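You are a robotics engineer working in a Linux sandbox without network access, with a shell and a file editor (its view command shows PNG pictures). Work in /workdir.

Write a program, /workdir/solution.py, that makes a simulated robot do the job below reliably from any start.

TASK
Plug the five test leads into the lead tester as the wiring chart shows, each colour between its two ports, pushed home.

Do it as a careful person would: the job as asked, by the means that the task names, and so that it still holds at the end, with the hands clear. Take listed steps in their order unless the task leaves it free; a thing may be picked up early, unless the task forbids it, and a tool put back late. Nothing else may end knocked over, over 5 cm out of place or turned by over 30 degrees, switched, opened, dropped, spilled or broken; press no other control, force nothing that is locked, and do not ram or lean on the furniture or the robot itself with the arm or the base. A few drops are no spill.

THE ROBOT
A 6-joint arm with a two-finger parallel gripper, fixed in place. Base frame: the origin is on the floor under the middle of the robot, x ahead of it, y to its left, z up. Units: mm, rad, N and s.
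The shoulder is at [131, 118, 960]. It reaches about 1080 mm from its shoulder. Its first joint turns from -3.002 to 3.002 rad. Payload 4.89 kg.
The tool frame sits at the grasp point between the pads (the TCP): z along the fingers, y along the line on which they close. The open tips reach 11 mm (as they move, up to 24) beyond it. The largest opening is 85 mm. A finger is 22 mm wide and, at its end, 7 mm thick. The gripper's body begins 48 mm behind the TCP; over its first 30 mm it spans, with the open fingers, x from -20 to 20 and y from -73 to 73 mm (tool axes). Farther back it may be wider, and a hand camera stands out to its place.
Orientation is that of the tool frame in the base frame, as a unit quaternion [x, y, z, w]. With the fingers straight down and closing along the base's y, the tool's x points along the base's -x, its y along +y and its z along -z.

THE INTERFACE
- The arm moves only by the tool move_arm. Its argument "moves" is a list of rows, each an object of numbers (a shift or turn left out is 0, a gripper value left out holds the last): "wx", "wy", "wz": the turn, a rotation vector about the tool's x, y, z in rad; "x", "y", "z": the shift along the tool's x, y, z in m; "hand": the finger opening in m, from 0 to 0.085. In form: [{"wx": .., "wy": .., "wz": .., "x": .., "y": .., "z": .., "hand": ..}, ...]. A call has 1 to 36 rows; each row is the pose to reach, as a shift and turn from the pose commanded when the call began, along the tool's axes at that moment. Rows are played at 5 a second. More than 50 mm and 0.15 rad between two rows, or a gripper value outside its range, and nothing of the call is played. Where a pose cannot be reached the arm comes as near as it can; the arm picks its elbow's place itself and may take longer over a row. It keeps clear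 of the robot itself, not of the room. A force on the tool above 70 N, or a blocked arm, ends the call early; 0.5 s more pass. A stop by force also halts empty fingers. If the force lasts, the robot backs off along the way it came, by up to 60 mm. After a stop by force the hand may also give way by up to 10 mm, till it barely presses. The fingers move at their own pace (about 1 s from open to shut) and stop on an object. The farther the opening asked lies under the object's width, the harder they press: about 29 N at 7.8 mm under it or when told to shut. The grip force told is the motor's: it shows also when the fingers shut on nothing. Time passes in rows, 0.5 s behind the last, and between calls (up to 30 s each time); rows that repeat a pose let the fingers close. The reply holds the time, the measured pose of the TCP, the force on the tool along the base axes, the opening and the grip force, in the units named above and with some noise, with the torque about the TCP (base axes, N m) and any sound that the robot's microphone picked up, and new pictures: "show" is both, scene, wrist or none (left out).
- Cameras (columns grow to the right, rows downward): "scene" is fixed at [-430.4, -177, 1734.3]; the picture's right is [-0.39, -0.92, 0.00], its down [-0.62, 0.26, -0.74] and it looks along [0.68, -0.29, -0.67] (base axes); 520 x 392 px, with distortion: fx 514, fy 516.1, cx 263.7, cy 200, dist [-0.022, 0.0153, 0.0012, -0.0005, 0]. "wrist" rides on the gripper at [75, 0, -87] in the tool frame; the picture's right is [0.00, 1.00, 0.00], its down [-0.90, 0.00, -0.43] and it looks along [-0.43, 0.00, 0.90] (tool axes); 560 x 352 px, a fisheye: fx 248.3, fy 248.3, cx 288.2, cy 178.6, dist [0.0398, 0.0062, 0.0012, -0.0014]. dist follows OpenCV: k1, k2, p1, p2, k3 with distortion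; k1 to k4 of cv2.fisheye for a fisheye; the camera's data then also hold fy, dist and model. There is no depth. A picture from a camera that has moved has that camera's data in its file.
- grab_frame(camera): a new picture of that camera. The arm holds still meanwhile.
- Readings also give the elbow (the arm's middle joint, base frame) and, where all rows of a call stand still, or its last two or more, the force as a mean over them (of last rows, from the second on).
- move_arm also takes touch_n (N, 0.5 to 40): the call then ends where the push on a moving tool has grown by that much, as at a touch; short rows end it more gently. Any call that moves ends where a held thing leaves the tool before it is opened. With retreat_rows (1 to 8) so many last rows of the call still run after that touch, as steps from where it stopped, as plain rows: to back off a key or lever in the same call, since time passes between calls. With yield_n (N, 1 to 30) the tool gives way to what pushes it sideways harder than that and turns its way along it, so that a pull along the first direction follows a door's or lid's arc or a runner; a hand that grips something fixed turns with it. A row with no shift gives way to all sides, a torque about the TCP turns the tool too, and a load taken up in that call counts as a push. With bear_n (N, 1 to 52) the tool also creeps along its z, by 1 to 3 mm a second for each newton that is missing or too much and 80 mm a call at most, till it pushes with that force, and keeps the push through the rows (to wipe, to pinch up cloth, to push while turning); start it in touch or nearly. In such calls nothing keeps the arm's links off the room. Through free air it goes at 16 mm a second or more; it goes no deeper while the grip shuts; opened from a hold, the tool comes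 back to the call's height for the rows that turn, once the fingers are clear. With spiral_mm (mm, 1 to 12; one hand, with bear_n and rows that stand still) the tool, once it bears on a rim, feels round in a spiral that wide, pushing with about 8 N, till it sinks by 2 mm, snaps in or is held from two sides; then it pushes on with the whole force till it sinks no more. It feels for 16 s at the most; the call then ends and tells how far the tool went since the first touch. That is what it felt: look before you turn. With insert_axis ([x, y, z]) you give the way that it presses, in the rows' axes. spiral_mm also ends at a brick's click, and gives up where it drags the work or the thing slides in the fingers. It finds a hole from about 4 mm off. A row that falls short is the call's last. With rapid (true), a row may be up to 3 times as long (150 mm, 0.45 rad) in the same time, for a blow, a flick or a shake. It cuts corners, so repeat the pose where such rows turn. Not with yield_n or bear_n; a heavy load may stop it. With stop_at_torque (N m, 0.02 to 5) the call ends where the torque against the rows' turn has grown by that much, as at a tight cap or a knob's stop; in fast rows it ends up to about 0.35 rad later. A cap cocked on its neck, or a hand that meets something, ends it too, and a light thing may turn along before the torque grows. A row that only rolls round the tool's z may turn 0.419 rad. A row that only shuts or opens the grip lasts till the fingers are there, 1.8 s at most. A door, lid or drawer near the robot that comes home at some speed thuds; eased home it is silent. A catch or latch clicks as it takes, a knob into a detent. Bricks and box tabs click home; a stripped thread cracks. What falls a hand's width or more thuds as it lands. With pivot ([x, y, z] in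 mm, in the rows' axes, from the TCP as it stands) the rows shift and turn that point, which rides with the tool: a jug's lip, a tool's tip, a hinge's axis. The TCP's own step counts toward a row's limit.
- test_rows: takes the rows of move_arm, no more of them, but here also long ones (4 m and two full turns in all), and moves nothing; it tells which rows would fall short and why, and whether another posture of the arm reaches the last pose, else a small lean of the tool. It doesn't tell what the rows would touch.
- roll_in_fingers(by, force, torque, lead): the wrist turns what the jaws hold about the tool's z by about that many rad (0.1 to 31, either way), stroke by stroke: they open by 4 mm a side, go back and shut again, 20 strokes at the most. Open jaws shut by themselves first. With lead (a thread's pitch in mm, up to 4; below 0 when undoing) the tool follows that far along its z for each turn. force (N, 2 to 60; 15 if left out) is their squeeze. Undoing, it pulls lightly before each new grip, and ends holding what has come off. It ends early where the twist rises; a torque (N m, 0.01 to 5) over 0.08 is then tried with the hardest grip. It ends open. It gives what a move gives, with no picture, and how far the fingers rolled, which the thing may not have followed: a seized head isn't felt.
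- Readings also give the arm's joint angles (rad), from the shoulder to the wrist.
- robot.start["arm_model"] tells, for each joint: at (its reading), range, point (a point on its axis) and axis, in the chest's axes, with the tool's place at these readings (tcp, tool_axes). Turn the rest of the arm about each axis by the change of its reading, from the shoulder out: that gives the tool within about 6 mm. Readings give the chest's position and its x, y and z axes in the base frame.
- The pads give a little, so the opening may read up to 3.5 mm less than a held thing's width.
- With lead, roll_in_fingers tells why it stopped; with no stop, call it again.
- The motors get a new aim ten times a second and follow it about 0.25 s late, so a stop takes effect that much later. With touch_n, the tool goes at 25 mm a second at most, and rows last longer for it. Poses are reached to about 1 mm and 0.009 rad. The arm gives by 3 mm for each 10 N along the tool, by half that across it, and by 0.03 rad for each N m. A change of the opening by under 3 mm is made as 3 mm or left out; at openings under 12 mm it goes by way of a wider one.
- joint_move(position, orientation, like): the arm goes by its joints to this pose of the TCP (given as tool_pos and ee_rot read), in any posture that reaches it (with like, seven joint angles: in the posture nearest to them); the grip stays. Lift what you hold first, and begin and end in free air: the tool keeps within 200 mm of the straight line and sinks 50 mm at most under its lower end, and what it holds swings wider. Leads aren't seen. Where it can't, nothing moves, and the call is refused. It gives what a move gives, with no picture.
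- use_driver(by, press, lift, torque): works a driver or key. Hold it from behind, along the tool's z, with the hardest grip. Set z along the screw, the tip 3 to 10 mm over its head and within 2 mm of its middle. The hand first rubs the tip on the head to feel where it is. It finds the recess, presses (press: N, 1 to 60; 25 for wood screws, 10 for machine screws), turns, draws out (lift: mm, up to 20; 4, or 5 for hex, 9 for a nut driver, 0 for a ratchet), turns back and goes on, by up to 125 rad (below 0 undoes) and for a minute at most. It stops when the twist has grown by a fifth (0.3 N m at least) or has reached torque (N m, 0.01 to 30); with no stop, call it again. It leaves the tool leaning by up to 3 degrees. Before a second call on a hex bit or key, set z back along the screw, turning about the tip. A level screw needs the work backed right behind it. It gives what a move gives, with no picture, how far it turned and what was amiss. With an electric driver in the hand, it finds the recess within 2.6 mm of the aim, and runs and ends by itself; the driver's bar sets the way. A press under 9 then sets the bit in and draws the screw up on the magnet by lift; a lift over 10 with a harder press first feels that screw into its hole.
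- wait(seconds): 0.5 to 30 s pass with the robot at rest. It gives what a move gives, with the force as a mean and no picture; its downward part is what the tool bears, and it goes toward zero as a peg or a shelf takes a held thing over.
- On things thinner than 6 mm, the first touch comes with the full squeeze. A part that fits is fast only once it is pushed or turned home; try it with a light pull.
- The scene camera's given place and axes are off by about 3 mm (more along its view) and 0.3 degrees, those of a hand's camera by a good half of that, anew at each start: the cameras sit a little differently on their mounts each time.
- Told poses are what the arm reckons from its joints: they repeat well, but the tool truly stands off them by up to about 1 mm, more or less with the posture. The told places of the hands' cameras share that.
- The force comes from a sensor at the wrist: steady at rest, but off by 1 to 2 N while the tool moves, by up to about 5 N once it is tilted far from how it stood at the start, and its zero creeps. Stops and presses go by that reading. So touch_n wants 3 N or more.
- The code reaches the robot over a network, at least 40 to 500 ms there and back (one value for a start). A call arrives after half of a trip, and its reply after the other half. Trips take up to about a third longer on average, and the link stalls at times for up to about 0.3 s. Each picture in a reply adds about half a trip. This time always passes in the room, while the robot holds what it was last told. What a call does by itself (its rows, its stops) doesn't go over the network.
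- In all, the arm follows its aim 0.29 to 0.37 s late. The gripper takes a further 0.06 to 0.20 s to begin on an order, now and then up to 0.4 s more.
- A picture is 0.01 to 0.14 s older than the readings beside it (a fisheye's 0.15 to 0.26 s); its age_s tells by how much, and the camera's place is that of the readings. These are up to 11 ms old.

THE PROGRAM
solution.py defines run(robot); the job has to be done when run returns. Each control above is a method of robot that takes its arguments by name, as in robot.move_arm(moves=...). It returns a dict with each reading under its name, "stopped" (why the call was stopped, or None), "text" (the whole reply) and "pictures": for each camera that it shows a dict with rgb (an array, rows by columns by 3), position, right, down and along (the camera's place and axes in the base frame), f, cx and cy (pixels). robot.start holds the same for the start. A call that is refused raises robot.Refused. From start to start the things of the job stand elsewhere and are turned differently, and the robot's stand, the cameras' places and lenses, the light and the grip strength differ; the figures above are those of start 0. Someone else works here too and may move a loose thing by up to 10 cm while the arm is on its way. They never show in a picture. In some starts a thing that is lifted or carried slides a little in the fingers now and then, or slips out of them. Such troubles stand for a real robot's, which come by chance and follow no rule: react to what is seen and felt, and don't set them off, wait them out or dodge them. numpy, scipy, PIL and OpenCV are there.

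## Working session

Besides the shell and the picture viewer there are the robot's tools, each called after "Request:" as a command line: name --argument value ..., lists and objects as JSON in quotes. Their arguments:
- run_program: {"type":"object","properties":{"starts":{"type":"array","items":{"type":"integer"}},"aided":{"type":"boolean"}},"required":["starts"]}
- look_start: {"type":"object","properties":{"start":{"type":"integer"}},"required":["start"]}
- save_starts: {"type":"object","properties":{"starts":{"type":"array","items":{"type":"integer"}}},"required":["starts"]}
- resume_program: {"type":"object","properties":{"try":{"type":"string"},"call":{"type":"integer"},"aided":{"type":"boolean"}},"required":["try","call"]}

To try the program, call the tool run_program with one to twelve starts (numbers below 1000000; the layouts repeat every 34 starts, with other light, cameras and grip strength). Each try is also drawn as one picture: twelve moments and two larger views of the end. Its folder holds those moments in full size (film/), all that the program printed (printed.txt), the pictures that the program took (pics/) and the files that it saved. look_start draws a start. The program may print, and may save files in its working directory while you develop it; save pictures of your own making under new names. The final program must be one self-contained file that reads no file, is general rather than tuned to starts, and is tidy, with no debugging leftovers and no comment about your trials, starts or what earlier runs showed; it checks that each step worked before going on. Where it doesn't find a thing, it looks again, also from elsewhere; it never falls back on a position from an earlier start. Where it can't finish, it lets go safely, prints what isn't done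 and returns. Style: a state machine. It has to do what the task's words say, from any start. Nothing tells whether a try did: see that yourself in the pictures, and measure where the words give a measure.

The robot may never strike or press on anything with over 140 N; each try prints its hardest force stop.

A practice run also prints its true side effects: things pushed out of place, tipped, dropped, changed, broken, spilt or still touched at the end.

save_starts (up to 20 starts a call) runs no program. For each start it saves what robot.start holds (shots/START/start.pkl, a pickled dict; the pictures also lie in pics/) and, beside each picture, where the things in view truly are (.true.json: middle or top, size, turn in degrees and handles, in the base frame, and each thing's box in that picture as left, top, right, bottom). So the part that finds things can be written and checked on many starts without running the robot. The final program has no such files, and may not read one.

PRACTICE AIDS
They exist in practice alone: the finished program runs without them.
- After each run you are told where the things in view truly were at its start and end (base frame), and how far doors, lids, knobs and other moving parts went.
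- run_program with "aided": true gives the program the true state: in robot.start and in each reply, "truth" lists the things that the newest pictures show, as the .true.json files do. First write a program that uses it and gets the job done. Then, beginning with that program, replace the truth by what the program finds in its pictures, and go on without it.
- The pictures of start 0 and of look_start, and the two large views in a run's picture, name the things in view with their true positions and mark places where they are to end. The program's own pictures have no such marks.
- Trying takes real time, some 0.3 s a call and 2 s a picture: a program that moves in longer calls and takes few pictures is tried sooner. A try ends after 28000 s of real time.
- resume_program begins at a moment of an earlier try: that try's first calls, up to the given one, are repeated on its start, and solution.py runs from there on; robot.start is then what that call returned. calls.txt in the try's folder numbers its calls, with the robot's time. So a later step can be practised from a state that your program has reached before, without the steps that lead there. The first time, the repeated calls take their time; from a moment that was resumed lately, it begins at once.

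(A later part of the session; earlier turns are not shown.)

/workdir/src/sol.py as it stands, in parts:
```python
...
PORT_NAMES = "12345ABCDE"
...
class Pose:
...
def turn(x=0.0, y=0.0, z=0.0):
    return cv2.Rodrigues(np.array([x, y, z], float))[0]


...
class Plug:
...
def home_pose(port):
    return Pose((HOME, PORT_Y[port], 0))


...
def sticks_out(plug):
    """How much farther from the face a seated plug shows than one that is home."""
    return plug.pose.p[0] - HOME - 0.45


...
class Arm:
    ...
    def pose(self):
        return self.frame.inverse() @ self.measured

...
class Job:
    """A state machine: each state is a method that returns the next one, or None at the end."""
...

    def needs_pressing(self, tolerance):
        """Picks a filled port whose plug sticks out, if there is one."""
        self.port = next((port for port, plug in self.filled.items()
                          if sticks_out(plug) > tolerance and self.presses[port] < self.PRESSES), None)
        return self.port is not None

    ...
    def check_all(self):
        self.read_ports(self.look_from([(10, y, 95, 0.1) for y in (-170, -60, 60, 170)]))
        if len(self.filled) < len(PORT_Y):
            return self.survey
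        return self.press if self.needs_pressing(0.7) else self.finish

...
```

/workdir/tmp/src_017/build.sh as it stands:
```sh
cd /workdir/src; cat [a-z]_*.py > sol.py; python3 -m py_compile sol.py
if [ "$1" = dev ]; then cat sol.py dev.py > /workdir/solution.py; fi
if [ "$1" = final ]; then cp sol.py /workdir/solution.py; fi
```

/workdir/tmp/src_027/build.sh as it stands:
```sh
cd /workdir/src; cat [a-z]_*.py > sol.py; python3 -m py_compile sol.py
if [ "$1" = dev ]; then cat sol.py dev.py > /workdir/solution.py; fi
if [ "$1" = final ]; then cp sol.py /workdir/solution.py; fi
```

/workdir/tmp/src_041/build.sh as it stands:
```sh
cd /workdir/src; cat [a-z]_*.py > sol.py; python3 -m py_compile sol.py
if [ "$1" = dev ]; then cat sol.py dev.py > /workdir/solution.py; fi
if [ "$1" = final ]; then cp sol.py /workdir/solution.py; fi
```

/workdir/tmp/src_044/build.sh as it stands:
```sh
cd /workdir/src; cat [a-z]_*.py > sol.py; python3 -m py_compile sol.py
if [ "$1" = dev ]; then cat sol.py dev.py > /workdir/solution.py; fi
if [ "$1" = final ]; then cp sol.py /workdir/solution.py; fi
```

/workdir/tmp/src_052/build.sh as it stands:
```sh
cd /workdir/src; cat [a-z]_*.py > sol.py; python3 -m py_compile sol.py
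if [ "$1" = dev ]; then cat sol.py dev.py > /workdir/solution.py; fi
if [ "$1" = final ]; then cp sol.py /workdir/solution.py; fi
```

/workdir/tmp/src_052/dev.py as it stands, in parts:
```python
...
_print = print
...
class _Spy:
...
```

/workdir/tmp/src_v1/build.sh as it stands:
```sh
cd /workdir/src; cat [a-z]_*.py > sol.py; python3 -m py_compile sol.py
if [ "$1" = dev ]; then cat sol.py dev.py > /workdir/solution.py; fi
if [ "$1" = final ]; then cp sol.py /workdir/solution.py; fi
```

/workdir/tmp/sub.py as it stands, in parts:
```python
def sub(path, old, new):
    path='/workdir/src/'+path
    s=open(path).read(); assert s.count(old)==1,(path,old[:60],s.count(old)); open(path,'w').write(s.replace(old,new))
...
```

```bash
cd /workdir/tmp; python3 - <<'E'
from sub import *
sub('/workdir/src/h_job.py','''    def needs_pressing(self, tolerance):
        """Picks a filled port whose plug sticks out, if there is one."""
        self.port = next((port for port, plug in self.filled.items()
                          if sticks_out(plug) > tolerance and self.presses[port] < self.PRESSES), None)
''','''    def needs_pressing(self, most_out, most_askew=np.inf):
        """Picks a filled port whose plug sticks out or stands askew, if there is one."""
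        self.port = next((port for port, plug in self.filled.items() if self.presses[port] < self.PRESSES
                          and (sticks_out(plug) > most_out or abs(plug.pose.heading) > most_askew)), None)
''')
sub('/workdir/src/h_job.py','self.needs_pressing(0.7)','self.needs_pressing(0.7, 0.045)')
E
cd ../src; sh build.sh; cat sol.py dev.py > ../solution.py; cat >> ../solution.py <<'E'

def run(robot):
    spy = _Spy(robot); job = Job(spy); spy.job = job; arm = job.arm
    arm.frame = Pose((425, -682, 780), turn(z=np.pi / 2))
    job.wiring = dict(yellow=(0, 6), blue=(1, 8), red=(2, 5), green=(3, 9), black=(4, 7))
    job.filled = {p: Plug(c, home_pose(p), 1.0) for c, ps in job.wiring.items() for p in ps}
    state = job.check_all
    while state:
        name = state.__name__; state = state()
        if name == 'check_all':
            _print(*(f'{PORT_NAMES[k]}:{sticks_out(p):.1f}/{np.degrees(p.pose.heading):.1f}' for k, p in sorted(job.filled.items())), job.port)
E
grep -n "needs_pressing" h_job.py
```

```text
144:    def needs_pressing(self, tolerance):
164:        if self.needs_pressing(2):
501:        return self.press if self.needs_pressing(0.7) else self.finishTraceback (most recent call last):
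  File "<stdin>", line 2, in <module>
  File "/workdir/tmp/sub.py", line 3, in sub
    s=open(path).read(); assert s.count(old)==1,(path,old[:60],s.count(old)); open(path,'w').write(s.replace(old,new))
      ~~~~^^^^^^
FileNotFoundError: [Errno 2] No such file or directory: '/workdir/src//workdir/src/h_job.py'
```

Request:
resume_program --try "053_start1156" --call 416

```text
start 1156: the program ran to its end; ended at 1440 s after 5 calls; force stops 0; side effects: none; picture: runs/054_start1156/film.png
truly, at the start (base frame, mm): yellow test lead middle [453.0, -448.0, 743.0]; yellow lead plug middle [531.0, -541.0, 746.0], turned -151.0 degrees; yellow lead plug middle [491.0, -563.0, 746.0], turned -151.0 degrees; blue test lead middle [591.0, -413.0, 743.0]; blue lead plug middle [632.0, -527.0, 746.0], turned -171.0 degrees; blue lead plug middle [586.0, -534.0, 746.0], turned -171.0 degrees; red test lead middle [315.0, -522.0, 743.0]; red lead plug middle [363.0, -634.0, 746.0], turned -168.0 degrees; red lead plug middle [318.0, -644.0, 746.0], turned -168.0 degrees; green test lead middle [510.0, -537.0, 745.0]; green lead plug middle [541.0, -653.0, 746.0], turned -177.0 degrees; green lead plug middle [495.0, -655.0, 746.0], turned -177.0 degrees; black test lead middle [226.0, -538.0, 743.0]; black lead plug middle [259.0, -655.0, 746.0], turned -175.0 degrees; black lead plug middle [213.0, -659.0, 746.0], turned -175.0 degrees; red lock tub middle [60.0, -502.0, 751.0], turned 180.0 degrees
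truly, at the end (base frame, mm): yellow test lead middle [483.0, -579.0, 768.0]; yellow lead plug middle [633.0, -672.0, 780.0], turned -180.0 degrees; yellow lead plug middle [349.0, -672.0, 780.0], turned -180.0 degrees; blue test lead middle [429.0, -598.0, 762.0]; blue lead plug middle [261.0, -672.0, 780.0], turned 178.0 degrees; blue lead plug middle [589.0, -673.0, 780.0], turned 0.0 degrees; red test lead middle [443.0, -598.0, 759.0]; red lead plug middle [545.0, -672.0, 780.0], turned -179.0 degrees; red lead plug middle [393.0, -673.0, 780.0], turned -180.0 degrees; green test lead middle [369.0, -603.0, 767.0]; green lead plug middle [218.0, -672.0, 780.0], turned 174.0 degrees; green lead plug middle [500.0, -672.0, 780.0], turned -178.0 degrees; black test lead middle [380.0, -575.0, 757.0]; black lead plug middle [305.0, -672.0, 780.0], turned 180.0 degrees; black lead plug middle [457.0, -672.0, 780.0], turned -179.0 degrees; wiring chart middle [416.0, -913.0, 873.0], turned 180.0 degrees
1:-0.8/0.3 2:-0.8/-0.3 3:-0.5/0.3 4:-0.2/1.7 5:0.1/0.7 A:-0.6/-0.2 B:-0.5/-0.1 C:-0.6/-0.8 D:-0.3/-1.8 E:-0.2/-3.5 None
```

```bash
cd /workdir/tmp; python3 - <<'E'
from sub import *
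sub('h_job.py','''    def needs_pressing(self, tolerance):
        """Picks a filled port whose plug sticks out, if there is one."""
        self.port = next((port for port, plug in self.filled.items()
                          if sticks_out(plug) > tolerance and self.presses[port] < self.PRESSES), None)
''','''    def needs_pressing(self, most_out, most_askew=np.inf):
        """Picks a filled port whose plug sticks out or stands askew, if there is one."""
        self.port = next((port for port, plug in self.filled.items() if self.presses[port] < self.PRESSES
                          and (sticks_out(plug) > most_out or abs(plug.pose.heading) > most_askew)), None)
''')
sub('h_job.py','self.needs_pressing(0.7)','self.needs_pressing(0.7, 0.045)')
E
cd ../src; sh build.sh; n=$(grep -n "^def run" ../solution.py | tail -1 | cut -d: -f1); tail -n +$n ../solution.py > ../tmp/tailrun.py; cat sol.py dev.py ../tmp/tailrun.py > ../solution.py
grep -n "needs_pressing" h_job.py; python3 -m py_compile ../solution.py
```

```text
144:    def needs_pressing(self, most_out, most_askew=np.inf):
164:        if self.needs_pressing(2):
501:        return self.press if self.needs_pressing(0.7, 0.045) else self.finish
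```

Request:
resume_program --try "053_start1156" --call 416

```text
start 1156: the program ran to its end; ended at 1465 s after 15 calls; force stops 0; side effects: none; picture: runs/055_start1156/film.png
truly, at the start (base frame, mm): yellow test lead middle [453.0, -448.0, 743.0]; yellow lead plug middle [531.0, -541.0, 746.0], turned -151.0 degrees; yellow lead plug middle [491.0, -563.0, 746.0], turned -151.0 degrees; blue test lead middle [591.0, -413.0, 743.0]; blue lead plug middle [632.0, -527.0, 746.0], turned -171.0 degrees; blue lead plug middle [586.0, -534.0, 746.0], turned -171.0 degrees; red test lead middle [315.0, -522.0, 743.0]; red lead plug middle [363.0, -634.0, 746.0], turned -168.0 degrees; red lead plug middle [318.0, -644.0, 746.0], turned -168.0 degrees; green test lead middle [510.0, -537.0, 745.0]; green lead plug middle [541.0, -653.0, 746.0], turned -177.0 degrees; green lead plug middle [495.0, -655.0, 746.0], turned -177.0 degrees; black test lead middle [226.0, -538.0, 743.0]; black lead plug middle [259.0, -655.0, 746.0], turned -175.0 degrees; black lead plug middle [213.0, -659.0, 746.0], turned -175.0 degrees; red lock tub middle [60.0, -502.0, 751.0], turned 180.0 degrees
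truly, at the end (base frame, mm): yellow test lead middle [482.0, -579.0, 768.0]; yellow lead plug middle [633.0, -672.0, 780.0], turned -180.0 degrees; yellow lead plug middle [349.0, -672.0, 780.0], turned -180.0 degrees; blue test lead middle [429.0, -598.0, 762.0]; blue lead plug middle [261.0, -672.0, 780.0], turned 178.0 degrees; blue lead plug middle [589.0, -673.0, 780.0], turned 0.0 degrees; red test lead middle [443.0, -598.0, 759.0]; red lead plug middle [545.0, -672.0, 780.0], turned -179.0 degrees; red lead plug middle [393.0, -673.0, 780.0], turned -180.0 degrees; green test lead middle [366.0, -603.0, 767.0]; green lead plug middle [217.0, -673.0, 780.0], turned 180.0 degrees; green lead plug middle [500.0, -672.0, 780.0], turned -178.0 degrees; black test lead middle [380.0, -575.0, 757.0]; black lead plug middle [305.0, -672.0, 780.0], turned 180.0 degrees; black lead plug middle [457.0, -672.0, 780.0], turned -179.0 degrees; wiring chart middle [416.0, -913.0, 873.0], turned 180.0 degrees
1:-0.8/0.5 2:-0.8/-0.7 3:-0.5/0.4 4:-0.2/1.9 5:0.1/0.6 A:-0.5/-0.2 B:-0.4/-0.0 C:-0.6/-0.7 D:-0.3/-1.7 E:-0.3/-3.6 9
1:-0.8/0.3 2:-0.6/0.3 3:-0.4/0.7 4:-0.2/1.7 5:0.2/0.7 A:-0.5/-0.3 B:-0.5/-0.3 C:-0.6/-0.5 D:-0.3/-1.4 E:-0.7/-0.7 None
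```

```bash
cd /workdir/src; sh build.sh final; rm -rf ../tmp/src_056; cp -r /workdir/src /workdir/tmp/src_056; cd ..; awk 'length>120' solution.py; tail -22 solution.py
```

```text
    def check_all(self):
        self.read_ports(self.look_from([(10, y, 95, 0.1) for y in (-170, -60, 60, 170)]))
        if len(self.filled) < len(PORT_Y):
            return self.survey
        return self.press if self.needs_pressing(0.7, 0.045) else self.finish

    def finish(self):
        self.arm.move(Pose((130, 0, 200), hand_axes(lean=0.2)), hand=85)
        return self.report

    def report(self):
        if not self.wiring:
            print("Not done: plugging in the five leads.")
            return None
        missing = [f"{colour} to {PORT_NAMES[port]}" for colour in COLOURS for port in self.open_ports(colour)]
        missing += [f"pushing {PORT_NAMES[port]} home" for port, plug in self.filled.items() if sticks_out(plug) > 1.5]
        print("Not done: " + ", ".join(missing) if missing else "All five leads are plugged in.")
        return None


def run(robot):
    Job(robot).run()
```

Request:
run_program --starts '[1168,1169,1170,1171,1172,1173,1174,1175,1176,1177,1178,1179]'

```text
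start 1168: the program ran to its end; ended at 530 s after 183 calls; force stops 0; side effects: none; picture: runs/056_start1168/film.png
truly, at the start (base frame, mm): yellow test lead middle [509.0, -533.0, 743.0]; yellow lead plug middle [547.0, -649.0, 746.0], turned -173.0 degrees; yellow lead plug middle [501.0, -655.0, 746.0], turned -173.0 degrees; blue test lead middle [599.0, -451.0, 743.0]; blue lead plug middle [662.0, -555.0, 746.0], turned -160.0 degrees; blue lead plug middle [619.0, -571.0, 746.0], turned -160.0 degrees; red test lead middle [318.0, -520.0, 743.0]; red lead plug middle [344.0, -639.0, 746.0], turned -178.0 degrees; red lead plug middle [298.0, -640.0, 746.0], turned 179.0 degrees; green test lead middle [433.0, -517.0, 743.0]; green lead plug middle [433.0, -639.0, 746.0], turned 169.0 degrees; green lead plug middle [388.0, -630.0, 746.0], turned 169.0 degrees; black test lead middle [258.0, -547.0, 744.0]; black lead plug middle [214.0, -663.0, 746.0], turned 151.0 degrees; black lead plug middle [178.0, -636.0, 746.0], turned 149.0 degrees; red lock tub middle [60.0, -502.0, 751.0], turned 180.0 degrees
truly, at the end (base frame, mm): yellow test lead middle [491.0, -600.0, 767.0]; yellow lead plug middle [349.0, -673.0, 780.0], turned 180.0 degrees; yellow lead plug middle [633.0, -672.0, 780.0], turned -180.0 degrees; blue test lead middle [426.0, -597.0, 773.0]; blue lead plug middle [261.0, -673.0, 780.0], turned 180.0 degrees; blue lead plug middle [589.0, -673.0, 780.0], turned -180.0 degrees; red test lead middle [450.0, -578.0, 760.0]; red lead plug middle [393.0, -673.0, 780.0], turned 180.0 degrees; red lead plug middle [545.0, -672.0, 780.0], turned -180.0 degrees; green test lead middle [368.0, -583.0, 760.0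]; green lead plug middle [501.0, -672.0, 780.0], turned -180.0 degrees; green lead plug middle [217.0, -672.0, 780.0], turned 180.0 degrees; black test lead middle [383.0, -560.0, 758.0]; black lead plug middle [457.0, -673.0, 780.0], turned -180.0 degrees; black lead plug middle [305.0, -673.0, 780.0], turned 180.0 degrees; wiring chart middle [435.0, -916.0, 873.0], turned -176.0 degrees
Wiring: yellow 1-B, blue 2-D, red 3-A, green 4-E, black 5-C
The yellow plug is in port 1.
The green plug is in port 4.
The black plug is in port 5.
The green plug is in port E.
The red plug is in port A.
The yellow plug is in port B.
The red plug is in port 3.
The black plug is in port C.
The blue plug is in port 2.
The blue plug is in port D.
All five leads are plugged in.

start 1169: the program ran to its end; ended at 579 s after 180 calls; force stops 0; side effects: none; picture: runs/056_start1169/film.png
truly, at the start (base frame, mm): yellow test lead middle [666.0, -512.0, 743.0]; yellow lead plug middle [663.0, -635.0, 746.0], turned 166.0 degrees; yellow lead plug middle [618.0, -622.0, 746.0], turned 174.0 degrees; blue test lead middle [696.0, -487.0, 744.0]; blue lead plug middle [750.0, -597.0, 746.0], turned -165.0 degrees; blue lead plug middle [707.0, -608.0, 746.0], turned -161.0 degrees; red test lead middle [410.0, -504.0, 743.0]; red lead plug middle [453.0, -618.0, 746.0], turned -170.0 degrees; red lead plug middle [407.0, -626.0, 746.0], turned -170.0 degrees; green test lead middle [532.0, -497.0, 743.0]; green lead plug middle [561.0, -615.0, 746.0], turned -177.0 degrees; green lead plug middle [515.0, -617.0, 746.0], turned -177.0 degrees; black test lead middle [330.0, -460.0, 743.0]; black lead plug middle [328.0, -582.0, 746.0], turned 168.0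 degrees; black lead plug middle [283.0, -572.0, 746.0], turned 168.0 degrees; red lock tub middle [160.0, -502.0, 751.0], turned 180.0 degrees
truly, at the end (base frame, mm): yellow test lead middle [590.0, -581.0, 761.0]; yellow lead plug middle [733.0, -673.0, 780.0], turned -180.0 degrees; yellow lead plug middle [449.0, -672.0, 780.0], turned 180.0 degrees; blue test lead middle [527.0, -599.0, 772.0]; blue lead plug middle [361.0, -673.0, 780.0], turned 180.0 degrees; blue lead plug middle [689.0, -673.0, 780.0], turned -180.0 degrees; red test lead middle [549.0, -578.0, 761.0]; red lead plug middle [493.0, -673.0, 780.0], turned 180.0 degrees; red lead plug middle [645.0, -673.0, 780.0], turned -180.0 degrees; green test lead middle [464.0, -580.0, 762.0]; green lead plug middle [601.0, -673.0, 780.0], turned -180.0 degrees; green lead plug middle [317.0, -673.0, 780.0], turned 180.0 degrees; black test lead middle [484.0, -559.0, 760.0]; black lead plug middle [557.0, -673.0, 780.0], turned -180.0 degrees; black lead plug middle [405.0, -673.0, 780.0], turned 180.0 degrees; wiring chart middle [581.0, -930.0, 873.0], turned -180.0 degrees
Wiring: yellow 1-B, blue 2-D, red 3-A, green 4-E, black 5-C
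The green plug is in port 4.
The green plug is in port E.
The red plug is in port A.
The black plug is in port 5.
The yellow plug is in port B.
The yellow plug is in port 1.
The red plug is in port 3.
The blue plug is in port 2.
The blue plug is in port D.
The black plug is in port C.
All five leads are plugged in.

start 1170: the program ran to its end; ended at 583 s after 186 calls; force stops 0; side effects: none; picture: runs/056_start1170/film.png
truly, at the start (base frame, mm): yellow test lead middle [591.0, -480.0, 743.0]; yellow lead plug middle [608.0, -601.0, 746.0], turned 177.0 degrees; yellow lead plug middle [562.0, -599.0, 746.0], turned 177.0 degrees; blue test lead middle [684.0, -431.0, 743.0]; blue lead plug middle [714.0, -549.0, 746.0], turned -177.0 degrees; blue lead plug middle [668.0, -551.0, 746.0], turned -177.0 degrees; red test lead middle [394.0, -471.0, 743.0]; red lead plug middle [403.0, -592.0, 746.0], turned 174.0 degrees; red lead plug middle [358.0, -587.0, 746.0], turned 174.0 degrees; green test lead middle [474.0, -463.0, 743.0]; green lead plug middle [493.0, -583.0, 746.0], turned 178.0 degrees; green lead plug middle [447.0, -582.0, 746.0], turned 178.0 degrees; black test lead middle [245.0, -398.0, 743.0]; black lead plug middle [322.0, -492.0, 746.0], turned -152.0 degrees; black lead plug middle [281.0, -514.0, 746.0], turned -152.0 degrees; wire spool middle [80.0, -607.0, 751.0], turned 0.0 degrees
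truly, at the end (base frame, mm): yellow test lead middle [542.0, -530.0, 760.0]; yellow lead plug middle [683.0, -622.0, 780.0], turned -180.0 degrees; yellow lead plug middle [399.0, -622.0, 780.0], turned 180.0 degrees; blue test lead middle [477.0, -552.0, 770.0]; blue lead plug middle [311.0, -622.0, 780.0], turned 180.0 degrees; blue lead plug middle [639.0, -623.0, 780.0], turned -180.0 degrees; red test lead middle [502.0, -531.0, 758.0]; red lead plug middle [443.0, -623.0, 780.0], turned 180.0 degrees; red lead plug middle [595.0, -622.0, 780.0], turned -180.0 degrees; green test lead middle [414.0, -533.0, 765.0]; green lead plug middle [551.0, -623.0, 780.0], turned -180.0 degrees; green lead plug middle [267.0, -623.0, 780.0], turned 180.0 degrees; black test lead middle [432.0, -519.0, 770.0]; black lead plug middle [355.0, -623.0, 780.0], turned -180.0 degrees; black lead plug middle [507.0, -623.0, 780.0], turned -180.0 degrees; wiring chart middle [480.0, -836.0, 873.0], turned -179.0 degrees
Wiring: yellow 1-B, blue 2-D, red 3-A, green 4-E, black 5-C
The green plug is in port E.
The yellow plug is in port 1.
The red plug is in port A.
The yellow plug is in port B.
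The blue plug is in port 2.
The blue plug is in port D.
The red plug is in port 3.
The black plug is in port C.
The green plug is in port 4.
The black plug is in port 5.
All five leads are plugged in.

start 1171: the program ran to its end; ended at 542 s after 180 calls; force stops 0; side effects: none; picture: runs/056_start1171/film.png
truly, at the start (base frame, mm): yellow test lead middle [663.0, -439.0, 743.0]; yellow lead plug middle [644.0, -560.0, 746.0], turned 160.0 degrees; yellow lead plug middle [601.0, -544.0, 746.0], turned 160.0 degrees; blue test lead middle [764.0, -394.0, 743.0]; blue lead plug middle [786.0, -514.0, 746.0], turned 179.0 degrees; blue lead plug middle [740.0, -513.0, 746.0], turned 179.0 degrees; red test lead middle [393.0, -382.0, 743.0]; red lead plug middle [420.0, -490.0, 746.0], turned -179.0 degrees; red lead plug middle [390.0, -510.0, 746.0], turned -178.0 degrees; green test lead middle [488.0, -439.0, 743.0]; green lead plug middle [543.0, -552.0, 746.0], turned -164.0 degrees; green lead plug middle [497.0, -556.0, 746.0], turned -164.0 degrees; black test lead middle [289.0, -343.0, 743.0]; black lead plug middle [348.0, -449.0, 746.0], turned -162.0 degrees; black lead plug middle [304.0, -464.0, 746.0], turned -162.0 degrees; red lock tub middle [160.0, -402.0, 751.0], turned 180.0 degrees
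truly, at the end (base frame, mm): yellow test lead middle [594.0, -481.0, 761.0]; yellow lead plug middle [733.0, -573.0, 780.0], turned -180.0 degrees; yellow lead plug middle [449.0, -572.0, 780.0], turned 180.0 degrees; blue test lead middle [526.0, -502.0, 769.0]; blue lead plug middle [361.0, -573.0, 780.0], turned 180.0 degrees; blue lead plug middle [689.0, -573.0, 780.0], turned -180.0 degrees; red test lead middle [555.0, -480.0, 760.0]; red lead plug middle [493.0, -573.0, 780.0], turned 180.0 degrees; red lead plug middle [645.0, -573.0, 780.0], turned -180.0 degrees; green test lead middle [463.0, -480.0, 760.0]; green lead plug middle [601.0, -573.0, 780.0], turned -180.0 degrees; green lead plug middle [317.0, -573.0, 780.0], turned 180.0 degrees; black test lead middle [482.0, -469.0, 768.0]; black lead plug middle [405.0, -573.0, 780.0], turned 180.0 degrees; black lead plug middle [557.0, -573.0, 780.0], turned -180.0 degrees; wiring chart middle [438.0, -805.0, 873.0], turned -178.0 degrees
Wiring: yellow 1-B, blue 2-D, red 3-A, green 4-E, black 5-C
The green plug is in port E.
The red plug is in port A.
The yellow plug is in port 1.
The yellow plug is in port B.
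The red plug is in port 3.
The blue plug is in port 2.
The blue plug is in port D.
The black plug is in port C.
The green plug is in port 4.
The black plug is in port 5.
All five leads are plugged in.

start 1172: the program ran to its end; ended at 607 s after 184 calls; force stops 0; side effects: none; picture: runs/056_start1172/film.png
truly, at the start (base frame, mm): yellow test lead middle [639.0, -403.0, 743.0]; yellow lead plug middle [644.0, -525.0, 746.0], turned 172.0 degrees; yellow lead plug middle [599.0, -518.0, 746.0], turned 172.0 degrees; blue test lead middle [784.0, -339.0, 743.0]; blue lead plug middle [750.0, -456.0, 746.0], turned 153.0 degrees; blue lead plug middle [709.0, -435.0, 746.0], turned 153.0 degrees; red test lead middle [425.0, -393.0, 744.0]; red lead plug middle [452.0, -511.0, 746.0], turned -173.0 degrees; red lead plug middle [421.0, -511.0, 746.0], turned -175.0 degrees; green test lead middle [484.0, -384.0, 743.0]; green lead plug middle [549.0, -488.0, 746.0], turned -158.0 degrees; green lead plug middle [506.0, -503.0, 746.0], turned -162.0 degrees; black test lead middle [255.0, -450.0, 743.0]; black lead plug middle [317.0, -555.0, 746.0], turned -160.0 degrees; black lead plug middle [273.0, -570.0, 746.0], turned -160.0 degrees; red lock tub middle [160.0, -402.0, 751.0], turned 180.0 degrees
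truly, at the end (base frame, mm): yellow test lead middle [593.0, -481.0, 760.0]; yellow lead plug middle [733.0, -573.0, 780.0], turned -180.0 degrees; yellow lead plug middle [449.0, -573.0, 780.0], turned 180.0 degrees; blue test lead middle [527.0, -501.0, 771.0]; blue lead plug middle [361.0, -573.0, 780.0], turned 180.0 degrees; blue lead plug middle [689.0, -573.0, 780.0], turned -180.0 degrees; red test lead middle [545.0, -477.0, 759.0]; red lead plug middle [493.0, -573.0, 780.0], turned -180.0 degrees; red lead plug middle [645.0, -572.0, 780.0], turned -180.0 degrees; green test lead middle [464.0, -480.0, 761.0]; green lead plug middle [601.0, -573.0, 780.0], turned -180.0 degrees; green lead plug middle [317.0, -572.0, 780.0], turned 180.0 degrees; black test lead middle [482.0, -469.0, 766.0]; black lead plug middle [405.0, -572.0, 780.0], turned 180.0 degrees; black lead plug middle [557.0, -573.0, 780.0], turned -180.0 degrees; wiring chart middle [501.0, -784.0, 873.0], turned 178.0 degrees
Wiring: yellow 1-B, blue 2-D, red 3-A, green 4-E, black 5-C
The green plug is in port 4.
The yellow plug is in port 1.
The black plug is in port C.
The green plug is in port E.
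The yellow plug is in port B.
The red plug is in port A.
The red plug is in port 3.
The blue plug is in port 2.
The blue plug is in port D.
The black plug is in port 5.
All five leads are plugged in.

start 1173: the program ran to its end; ended at 547 s after 184 calls; force stops 0; side effects: none; picture: runs/056_start1173/film.png
truly, at the start (base frame, mm): yellow test lead middle [559.0, -585.0, 743.0]; yellow lead plug middle [530.0, -704.0, 746.0], turned 156.0 degrees; yellow lead plug middle [489.0, -684.0, 746.0], turned 158.0 degrees; blue test lead middle [594.0, -510.0, 744.0]; blue lead plug middle [669.0, -608.0, 746.0], turned -152.0 degrees; blue lead plug middle [628.0, -626.0, 746.0], turned -154.0 degrees; red test lead middle [249.0, -589.0, 745.0]; red lead plug middle [346.0, -654.0, 746.0], turned -141.0 degrees; red lead plug middle [305.0, -705.0, 746.0], turned -149.0 degrees; green test lead middle [387.0, -557.0, 743.0]; green lead plug middle [438.0, -668.0, 746.0], turned -166.0 degrees; green lead plug middle [394.0, -679.0, 746.0], turned -166.0 degrees; black test lead middle [241.0, -572.0, 743.0]; black lead plug middle [236.0, -693.0, 747.0], turned 169.0 degrees; black lead plug middle [193.0, -683.0, 746.0], turned 173.0 degrees; red lock tub middle [60.0, -552.0, 751.0], turned 180.0 degrees
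truly, at the end (base frame, mm): yellow test lead middle [467.0, -641.0, 764.0]; yellow lead plug middle [633.0, -722.0, 780.0], turned -180.0 degrees; yellow lead plug middle [349.0, -722.0, 780.0], turned -180.0 degrees; blue test lead middle [428.0, -645.0, 770.0]; blue lead plug middle [261.0, -723.0, 780.0], turned 180.0 degrees; blue lead plug middle [589.0, -723.0, 780.0], turned -180.0 degrees; red test lead middle [455.0, -629.0, 760.0]; red lead plug middle [393.0, -723.0, 780.0], turned 180.0 degrees; red lead plug middle [545.0, -722.0, 780.0], turned -180.0 degrees; green test lead middle [374.0, -641.0, 762.0]; green lead plug middle [501.0, -723.0, 780.0], turned 180.0 degrees; green lead plug middle [217.0, -723.0, 780.0], turned 180.0 degrees; black test lead middle [386.0, -623.0, 763.0]; black lead plug middle [305.0, -723.0, 780.0], turned 180.0 degrees; black lead plug middle [457.0, -723.0, 780.0], turned -180.0 degrees; wiring chart middle [427.0, -937.0, 873.0], turned -179.0 degrees
Wiring: yellow 1-B, blue 2-D, red 3-A, green 4-E, black 5-C
The red plug is in port A.
The yellow plug is in port 1.
The yellow plug is in port B.
The green plug is in port 4.
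The red plug is in port 3.
The black plug is in port C.
The black plug is in port 5.
The green plug is in port E.
The blue plug is in port 2.
The blue plug is in port D.
All five leads are plugged in.

start 1174: the program ran to its end; ended at 883 s after 274 calls; force stops 0; side effects: none; picture: runs/056_start1174/film.png
truly, at the start (base frame, mm): yellow test lead middle [573.0, -475.0, 743.0]; yellow lead plug middle [577.0, -597.0, 746.0], turned 171.0 degrees; yellow lead plug middle [531.0, -590.0, 746.0], turned 171.0 degrees; blue test lead middle [702.0, -470.0, 743.0]; blue lead plug middle [706.0, -591.0, 746.0], turned 171.0 degrees; blue lead plug middle [660.0, -584.0, 746.0], turned 171.0 degrees; red test lead middle [418.0, -381.0, 743.0]; red lead plug middle [427.0, -503.0, 746.0], turned 173.0 degrees; red lead plug middle [381.0, -497.0, 746.0], turned 173.0 degrees; green test lead middle [467.0, -478.0, 743.0]; green lead plug middle [450.0, -598.0, 746.0], turned 162.0 degrees; green lead plug middle [406.0, -584.0, 746.0], turned 162.0 degrees; black test lead middle [195.0, -479.0, 743.0]; black lead plug middle [256.0, -585.0, 746.0], turned -161.0 degrees; black lead plug middle [212.0, -600.0, 746.0], turned -161.0 degrees; red lock tub middle [110.0, -452.0, 751.0], turned 180.0 degrees
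truly, at the end (base frame, mm): yellow test lead middle [537.0, -534.0, 762.0]; yellow lead plug middle [683.0, -623.0, 780.0], turned -180.0 degrees; yellow lead plug middle [399.0, -623.0, 780.0], turned 180.0 degrees; blue test lead middle [483.0, -548.0, 767.0]; blue lead plug middle [311.0, -622.0, 780.0], turned -1.0 degrees; blue lead plug middle [639.0, -622.0, 780.0], turned -178.0 degrees; red test lead middle [509.0, -553.0, 770.0]; red lead plug middle [443.0, -623.0, 780.0], turned 0.0 degrees; red lead plug middle [595.0, -623.0, 780.0], turned -180.0 degrees; green test lead middle [412.0, -533.0, 759.0]; green lead plug middle [551.0, -623.0, 780.0], turned -180.0 degrees; green lead plug middle [267.0, -623.0, 780.0], turned 180.0 degrees; black test lead middle [426.0, -521.0, 761.0]; black lead plug middle [355.0, -622.0, 780.0], turned 180.0 degrees; black lead plug middle [507.0, -623.0, 780.0], turned -180.0 degrees; wiring chart middle [505.0, -839.0, 873.0], turned 178.0 degrees
Wiring: yellow 1-B, blue 2-D, red 3-A, green 4-E, black 5-C
The black plug is in port C.
The green plug is in port E.
The blue plug is in port 2.
The blue plug is in port D.
Trying again: the yellow plug was laid down to be taken afresh
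Port D has lost its plug.
Trying again: the yellow plug was laid down to be taken afresh
The yellow plug is in port 1.
The yellow plug is in port B.
The red plug is in port 3.
The blue plug is in port D.
The green plug is in port 4.
Trying again: the red plug was laid down to be taken afresh
Trying again: the red plug was laid down to be taken afresh
The red plug is in port A.
The black plug is in port 5.
All five leads are plugged in.

start 1175: the program ran to its end; ended at 552 s after 179 calls; force stops 0; side effects: none; picture: runs/056_start1175/film.png
truly, at the start (base frame, mm): yellow test lead middle [471.0, -542.0, 743.0]; yellow lead plug middle [481.0, -663.0, 746.0], turned 173.0 degrees; yellow lead plug middle [435.0, -659.0, 746.0], turned 174.0 degrees; blue test lead middle [582.0, -470.0, 743.0]; blue lead plug middle [584.0, -592.0, 746.0], turned 170.0 degrees; blue lead plug middle [539.0, -584.0, 746.0], turned 170.0 degrees; red test lead middle [239.0, -523.0, 743.0]; red lead plug middle [280.0, -637.0, 746.0], turned -171.0 degrees; red lead plug middle [235.0, -645.0, 746.0], turned -171.0 degrees; green test lead middle [356.0, -463.0, 743.0]; green lead plug middle [403.0, -575.0, 746.0], turned -168.0 degrees; green lead plug middle [358.0, -585.0, 746.0], turned -168.0 degrees; black test lead middle [120.0, -469.0, 743.0]; black lead plug middle [183.0, -573.0, 746.0], turned -160.0 degrees; black lead plug middle [140.0, -589.0, 746.0], turned -160.0 degrees; wire spool middle [-20.0, -657.0, 751.0], turned 0.0 degrees
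truly, at the end (base frame, mm): yellow test lead middle [442.0, -580.0, 761.0]; yellow lead plug middle [583.0, -673.0, 780.0], turned -180.0 degrees; yellow lead plug middle [299.0, -673.0, 780.0], turned 180.0 degrees; blue test lead middle [376.0, -597.0, 771.0]; blue lead plug middle [211.0, -673.0, 780.0], turned 180.0 degrees; blue lead plug middle [539.0, -673.0, 780.0], turned -180.0 degrees; red test lead middle [401.0, -578.0, 759.0]; red lead plug middle [343.0, -673.0, 780.0], turned 180.0 degrees; red lead plug middle [495.0, -672.0, 780.0], turned -180.0 degrees; green test lead middle [316.0, -580.0, 761.0]; green lead plug middle [451.0, -673.0, 780.0], turned -180.0 degrees; green lead plug middle [167.0, -673.0, 780.0], turned 180.0 degrees; black test lead middle [329.0, -570.0, 763.0]; black lead plug middle [255.0, -673.0, 780.0], turned 180.0 degrees; black lead plug middle [407.0, -673.0, 780.0], turned -180.0 degrees; wiring chart middle [288.0, -886.0, 873.0], turned -178.0 degrees
Wiring: yellow 1-B, blue 2-D, red 3-A, green 4-E, black 5-C
The green plug is in port E.
The yellow plug is in port 1.
The red plug is in port A.
The yellow plug is in port B.
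The green plug is in port 4.
The red plug is in port 3.
The black plug is in port C.
The black plug is in port 5.
The blue plug is in port 2.
The blue plug is in port D.
All five leads are plugged in.

start 1176: the program ran to its end; ended at 516 s after 182 calls; force stops 0; side effects: none; picture: runs/056_start1176/film.png
truly, at the start (base frame, mm): yellow test lead middle [578.0, -485.0, 743.0]; yellow lead plug middle [584.0, -606.0, 746.0], turned 176.0 degrees; yellow lead plug middle [539.0, -602.0, 746.0], turned 172.0 degrees; blue test lead middle [653.0, -441.0, 743.0]; blue lead plug middle [700.0, -558.0, 746.0], turned -165.0 degrees; blue lead plug middle [658.0, -557.0, 746.0], turned -165.0 degrees; red test lead middle [415.0, -539.0, 743.0]; red lead plug middle [412.0, -661.0, 746.0], turned 168.0 degrees; red lead plug middle [367.0, -651.0, 746.0], turned 168.0 degrees; green test lead middle [490.0, -467.0, 743.0]; green lead plug middle [500.0, -588.0, 746.0], turned 174.0 degrees; green lead plug middle [455.0, -583.0, 746.0], turned 174.0 degrees; black test lead middle [291.0, -510.0, 743.0]; black lead plug middle [292.0, -632.0, 746.0], turned 170.0 degrees; black lead plug middle [247.0, -623.0, 746.0], turned 170.0 degrees
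truly, at the end (base frame, mm): yellow test lead middle [541.0, -579.0, 762.0]; yellow lead plug middle [683.0, -673.0, 780.0], turned -180.0 degrees; yellow lead plug middle [399.0, -673.0, 780.0], turned 180.0 degrees; blue test lead middle [477.0, -598.0, 772.0]; blue lead plug middle [311.0, -672.0, 780.0], turned 180.0 degrees; blue lead plug middle [639.0, -673.0, 780.0], turned -180.0 degrees; red test lead middle [508.0, -580.0, 760.0]; red lead plug middle [443.0, -673.0, 780.0], turned 180.0 degrees; red lead plug middle [595.0, -673.0, 780.0], turned -180.0 degrees; green test lead middle [414.0, -579.0, 761.0]; green lead plug middle [551.0, -673.0, 780.0], turned -180.0 degrees; green lead plug middle [267.0, -673.0, 780.0], turned 180.0 degrees; black test lead middle [427.0, -571.0, 761.0]; black lead plug middle [355.0, -673.0, 780.0], turned 180.0 degrees; black lead plug middle [507.0, -673.0, 780.0], turned -180.0 degrees; wiring chart middle [504.0, -906.0, 873.0], turned 176.0 degrees
Wiring: yellow 1-B, blue 2-D, red 3-A, green 4-E, black 5-C
The yellow plug is in port 1.
The green plug is in port 4.
The red plug is in port A.
The red plug is in port 3.
The black plug is in port C.
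The green plug is in port E.
The yellow plug is in port B.
The black plug is in port 5.
The blue plug is in port 2.
The blue plug is in port D.
All five leads are plugged in.

start 1177: the program ran to its end; ended at 1622 s after 470 calls; force stops 0; side effects: none; picture: runs/056_start1177/film.png
truly, at the start (base frame, mm): yellow test lead middle [571.0, -382.0, 743.0]; yellow lead plug middle [652.0, -474.0, 746.0], turned -149.0 degrees; yellow lead plug middle [612.0, -497.0, 746.0], turned -149.0 degrees; blue test lead middle [693.0, -414.0, 743.0]; blue lead plug middle [737.0, -528.0, 746.0], turned -170.0 degrees; blue lead plug middle [692.0, -536.0, 746.0], turned -170.0 degrees; red test lead middle [451.0, -418.0, 745.0]; red lead plug middle [416.0, -534.0, 747.0], turned 158.0 degrees; red lead plug middle [401.0, -523.0, 746.0], turned 162.0 degrees; green test lead middle [453.0, -432.0, 744.0]; green lead plug middle [547.0, -515.0, 746.0], turned -144.0 degrees; green lead plug middle [504.0, -539.0, 746.0], turned -139.0 degrees; black test lead middle [337.0, -329.0, 743.0]; black lead plug middle [343.0, -451.0, 746.0], turned 172.0 degrees; black lead plug middle [298.0, -445.0, 746.0], turned 172.0 degrees; red lock tub middle [160.0, -402.0, 751.0], turned 180.0 degrees
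truly, at the end (base frame, mm): yellow test lead middle [591.0, -479.0, 761.0]; yellow lead plug middle [733.0, -573.0, 780.0], turned -180.0 degrees; yellow lead plug middle [449.0, -573.0, 780.0], turned 180.0 degrees; blue test lead middle [525.0, -506.0, 769.0]; blue lead plug middle [361.0, -573.0, 780.0], turned 180.0 degrees; blue lead plug middle [689.0, -572.0, 780.0], turned -180.0 degrees; red test lead middle [518.0, -503.0, 790.0]; red lead plug middle [645.0, -573.0, 780.0], turned 0.0 degrees; red lead plug middle [493.0, -573.0, 780.0], turned -180.0 degrees; green test lead middle [465.0, -499.0, 770.0]; green lead plug middle [601.0, -572.0, 780.0], turned -180.0 degrees; green lead plug middle [317.0, -573.0, 780.0], turned 180.0 degrees; black test lead middle [477.0, -460.0, 763.0]; black lead plug middle [557.0, -572.0, 780.0], turned -180.0 degrees; black lead plug middle [405.0, -573.0, 780.0], turned 180.0 degrees; wiring chart middle [484.0, -827.0, 873.0], turned 178.0 degrees
Wiring: yellow 1-B, blue 2-D, red 3-A, green 4-E, black 5-C
The green plug is in port 4.
The black plug is in port 5.
The green plug is in port E.
The yellow plug is in port B.
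Trying again: the red plug was laid down to be taken afresh
Trying again: the red plug was laid down to be taken afresh
The blue plug is in port 2.
The blue plug is in port D.
The yellow plug is in port 1.
The red plug is in port A.
Trying again: the red plug was laid down to be taken afresh
Trying again: the red plug was laid down to be taken afresh
Trying again: the red plug was laid down to be taken afresh
The black plug is in port C.
Trying again: the red plug was laid down to be taken afresh
Trying again: the red plug was laid down to be taken afresh
Trying again: the red plug was laid down to be taken afresh
Trying again: the red plug was laid down to be taken afresh
Port E has lost its plug.
The green plug is in port E.
Trying again: the red plug was laid down to be taken afresh
Trying again: the red plug was laid down to be taken afresh
Trying again: the red plug was laid down to be taken afresh
Port E has lost its plug.
The green plug is in port E.
The red plug is in port 3.
All five leads are plugged in.

start 1178: the program ran to its end; ended at 670 s after 216 calls; force stops 0; side effects: none; picture: runs/056_start1178/film.png
truly, at the start (base frame, mm): yellow test lead middle [502.0, -510.0, 744.0]; yellow lead plug middle [532.0, -636.0, 746.0], turned -172.0 degrees; yellow lead plug middle [510.0, -617.0, 746.0], turned -157.0 degrees; blue test lead middle [715.0, -602.0, 741.0]; blue lead plug middle [658.0, -710.0, 746.0], turned 141.0 degrees; blue lead plug middle [622.0, -681.0, 746.0], turned 141.0 degrees; red test lead middle [244.0, -540.0, 744.0]; red lead plug middle [330.0, -636.0, 746.0], turned -146.0 degrees; red lead plug middle [290.0, -641.0, 746.0], turned -138.0 degrees; green test lead middle [437.0, -583.0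, 743.0]; green lead plug middle [425.0, -705.0, 746.0], turned 173.0 degrees; green lead plug middle [382.0, -690.0, 746.0], turned 162.0 degrees; black test lead middle [240.0, -545.0, 744.0]; black lead plug middle [227.0, -666.0, 746.0], turned 161.0 degrees; black lead plug middle [183.0, -653.0, 746.0], turned 163.0 degrees; red lock tub middle [60.0, -552.0, 751.0], turned 180.0 degrees
truly, at the end (base frame, mm): yellow test lead middle [490.0, -629.0, 764.0]; yellow lead plug middle [633.0, -723.0, 780.0], turned -180.0 degrees; yellow lead plug middle [349.0, -722.0, 780.0], turned 180.0 degrees; blue test lead middle [425.0, -658.0, 774.0]; blue lead plug middle [261.0, -723.0, 780.0], turned 180.0 degrees; blue lead plug middle [589.0, -723.0, 780.0], turned -180.0 degrees; red test lead middle [434.0, -625.0, 761.0]; red lead plug middle [393.0, -723.0, 780.0], turned 0.0 degrees; red lead plug middle [545.0, -723.0, 780.0], turned 0.0 degrees; green test lead middle [369.0, -630.0, 761.0]; green lead plug middle [501.0, -722.0, 780.0], turned -180.0 degrees; green lead plug middle [217.0, -723.0, 780.0], turned 180.0 degrees; black test lead middle [388.0, -610.0, 759.0]; black lead plug middle [457.0, -723.0, 780.0], turned 180.0 degrees; black lead plug middle [305.0, -723.0, 780.0], turned -180.0 degrees; wiring chart middle [395.0, -960.0, 873.0], turned 179.0 degrees
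Wiring: yellow 1-B, blue 2-D, red 3-A, green 4-E, black 5-C
The green plug is in port 4.
The black plug is in port 5.
The green plug is in port E.
Trying again: the red plug was laid down to be taken afresh
The red plug is in port A.
The blue plug is in port 2.
The blue plug is in port D.
Trying again: the yellow plug was laid down to be taken afresh
The yellow plug is in port 1.
The red plug is in port 3.
The black plug is in port C.
The yellow plug is in port B.
All five leads are plugged in.

start 1179: the program ran to its end; ended at 837 s after 258 calls; force stops 0; side effects: none; picture: runs/056_start1179/film.png
truly, at the start (base frame, mm): yellow test lead middle [461.0, -551.0, 744.0]; yellow lead plug middle [479.0, -667.0, 746.0], turned 177.0 degrees; yellow lead plug middle [435.0, -675.0, 746.0], turned 177.0 degrees; blue test lead middle [514.0, -488.0, 743.0]; blue lead plug middle [571.0, -604.0, 746.0], turned -163.0 degrees; blue lead plug middle [534.0, -596.0, 746.0], turned -154.0 degrees; red test lead middle [291.0, -489.0, 743.0]; red lead plug middle [315.0, -608.0, 746.0], turned -180.0 degrees; red lead plug middle [269.0, -609.0, 746.0], turned -180.0 degrees; green test lead middle [357.0, -566.0, 743.0]; green lead plug middle [394.0, -682.0, 746.0], turned -173.0 degrees; green lead plug middle [348.0, -687.0, 746.0], turned -173.0 degrees; black test lead middle [146.0, -590.0, 743.0]; black lead plug middle [212.0, -693.0, 746.0], turned -158.0 degrees; black lead plug middle [169.0, -710.0, 746.0], turned -158.0 degrees
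truly, at the end (base frame, mm): yellow test lead middle [430.0, -635.0, 763.0]; yellow lead plug middle [583.0, -723.0, 780.0], turned 180.0 degrees; yellow lead plug middle [299.0, -723.0, 780.0], turned 180.0 degrees; blue test lead middle [374.0, -647.0, 765.0]; blue lead plug middle [211.0, -723.0, 780.0], turned 180.0 degrees; blue lead plug middle [539.0, -723.0, 780.0], turned -180.0 degrees; red test lead middle [418.0, -622.0, 763.0]; red lead plug middle [343.0, -722.0, 780.0], turned 180.0 degrees; red lead plug middle [495.0, -723.0, 780.0], turned -180.0 degrees; green test lead middle [322.0, -652.0, 764.0]; green lead plug middle [451.0, -723.0, 780.0], turned -180.0 degrees; green lead plug middle [167.0, -723.0, 780.0], turned 180.0 degrees; black test lead middle [329.0, -622.0, 759.0]; black lead plug middle [255.0, -723.0, 780.0], turned 180.0 degrees; black lead plug middle [407.0, -723.0, 780.0], turned -180.0 degrees; wiring chart middle [334.0, -950.0, 873.0], turned -176.0 degrees
Wiring: yellow 1-B, blue 2-D, red 3-A, green 4-E, black 5-C
The yellow plug is in port 1.
The yellow plug is in port B.
The red plug is in port 3.
The green plug is in port 4.
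The black plug is in port C.
The black plug is in port 5.
The green plug is in port E.
Trying again: the red plug was laid down to be taken afresh
The red plug is in port A.
Trying again: the fingers met something on their way down
Trying again: the blue plug was laid down to be taken afresh
Trying again: the blue plug was laid down to be taken afresh
The blue plug is in port 2.
The blue plug is in port D.
All five leads are plugged in.
```

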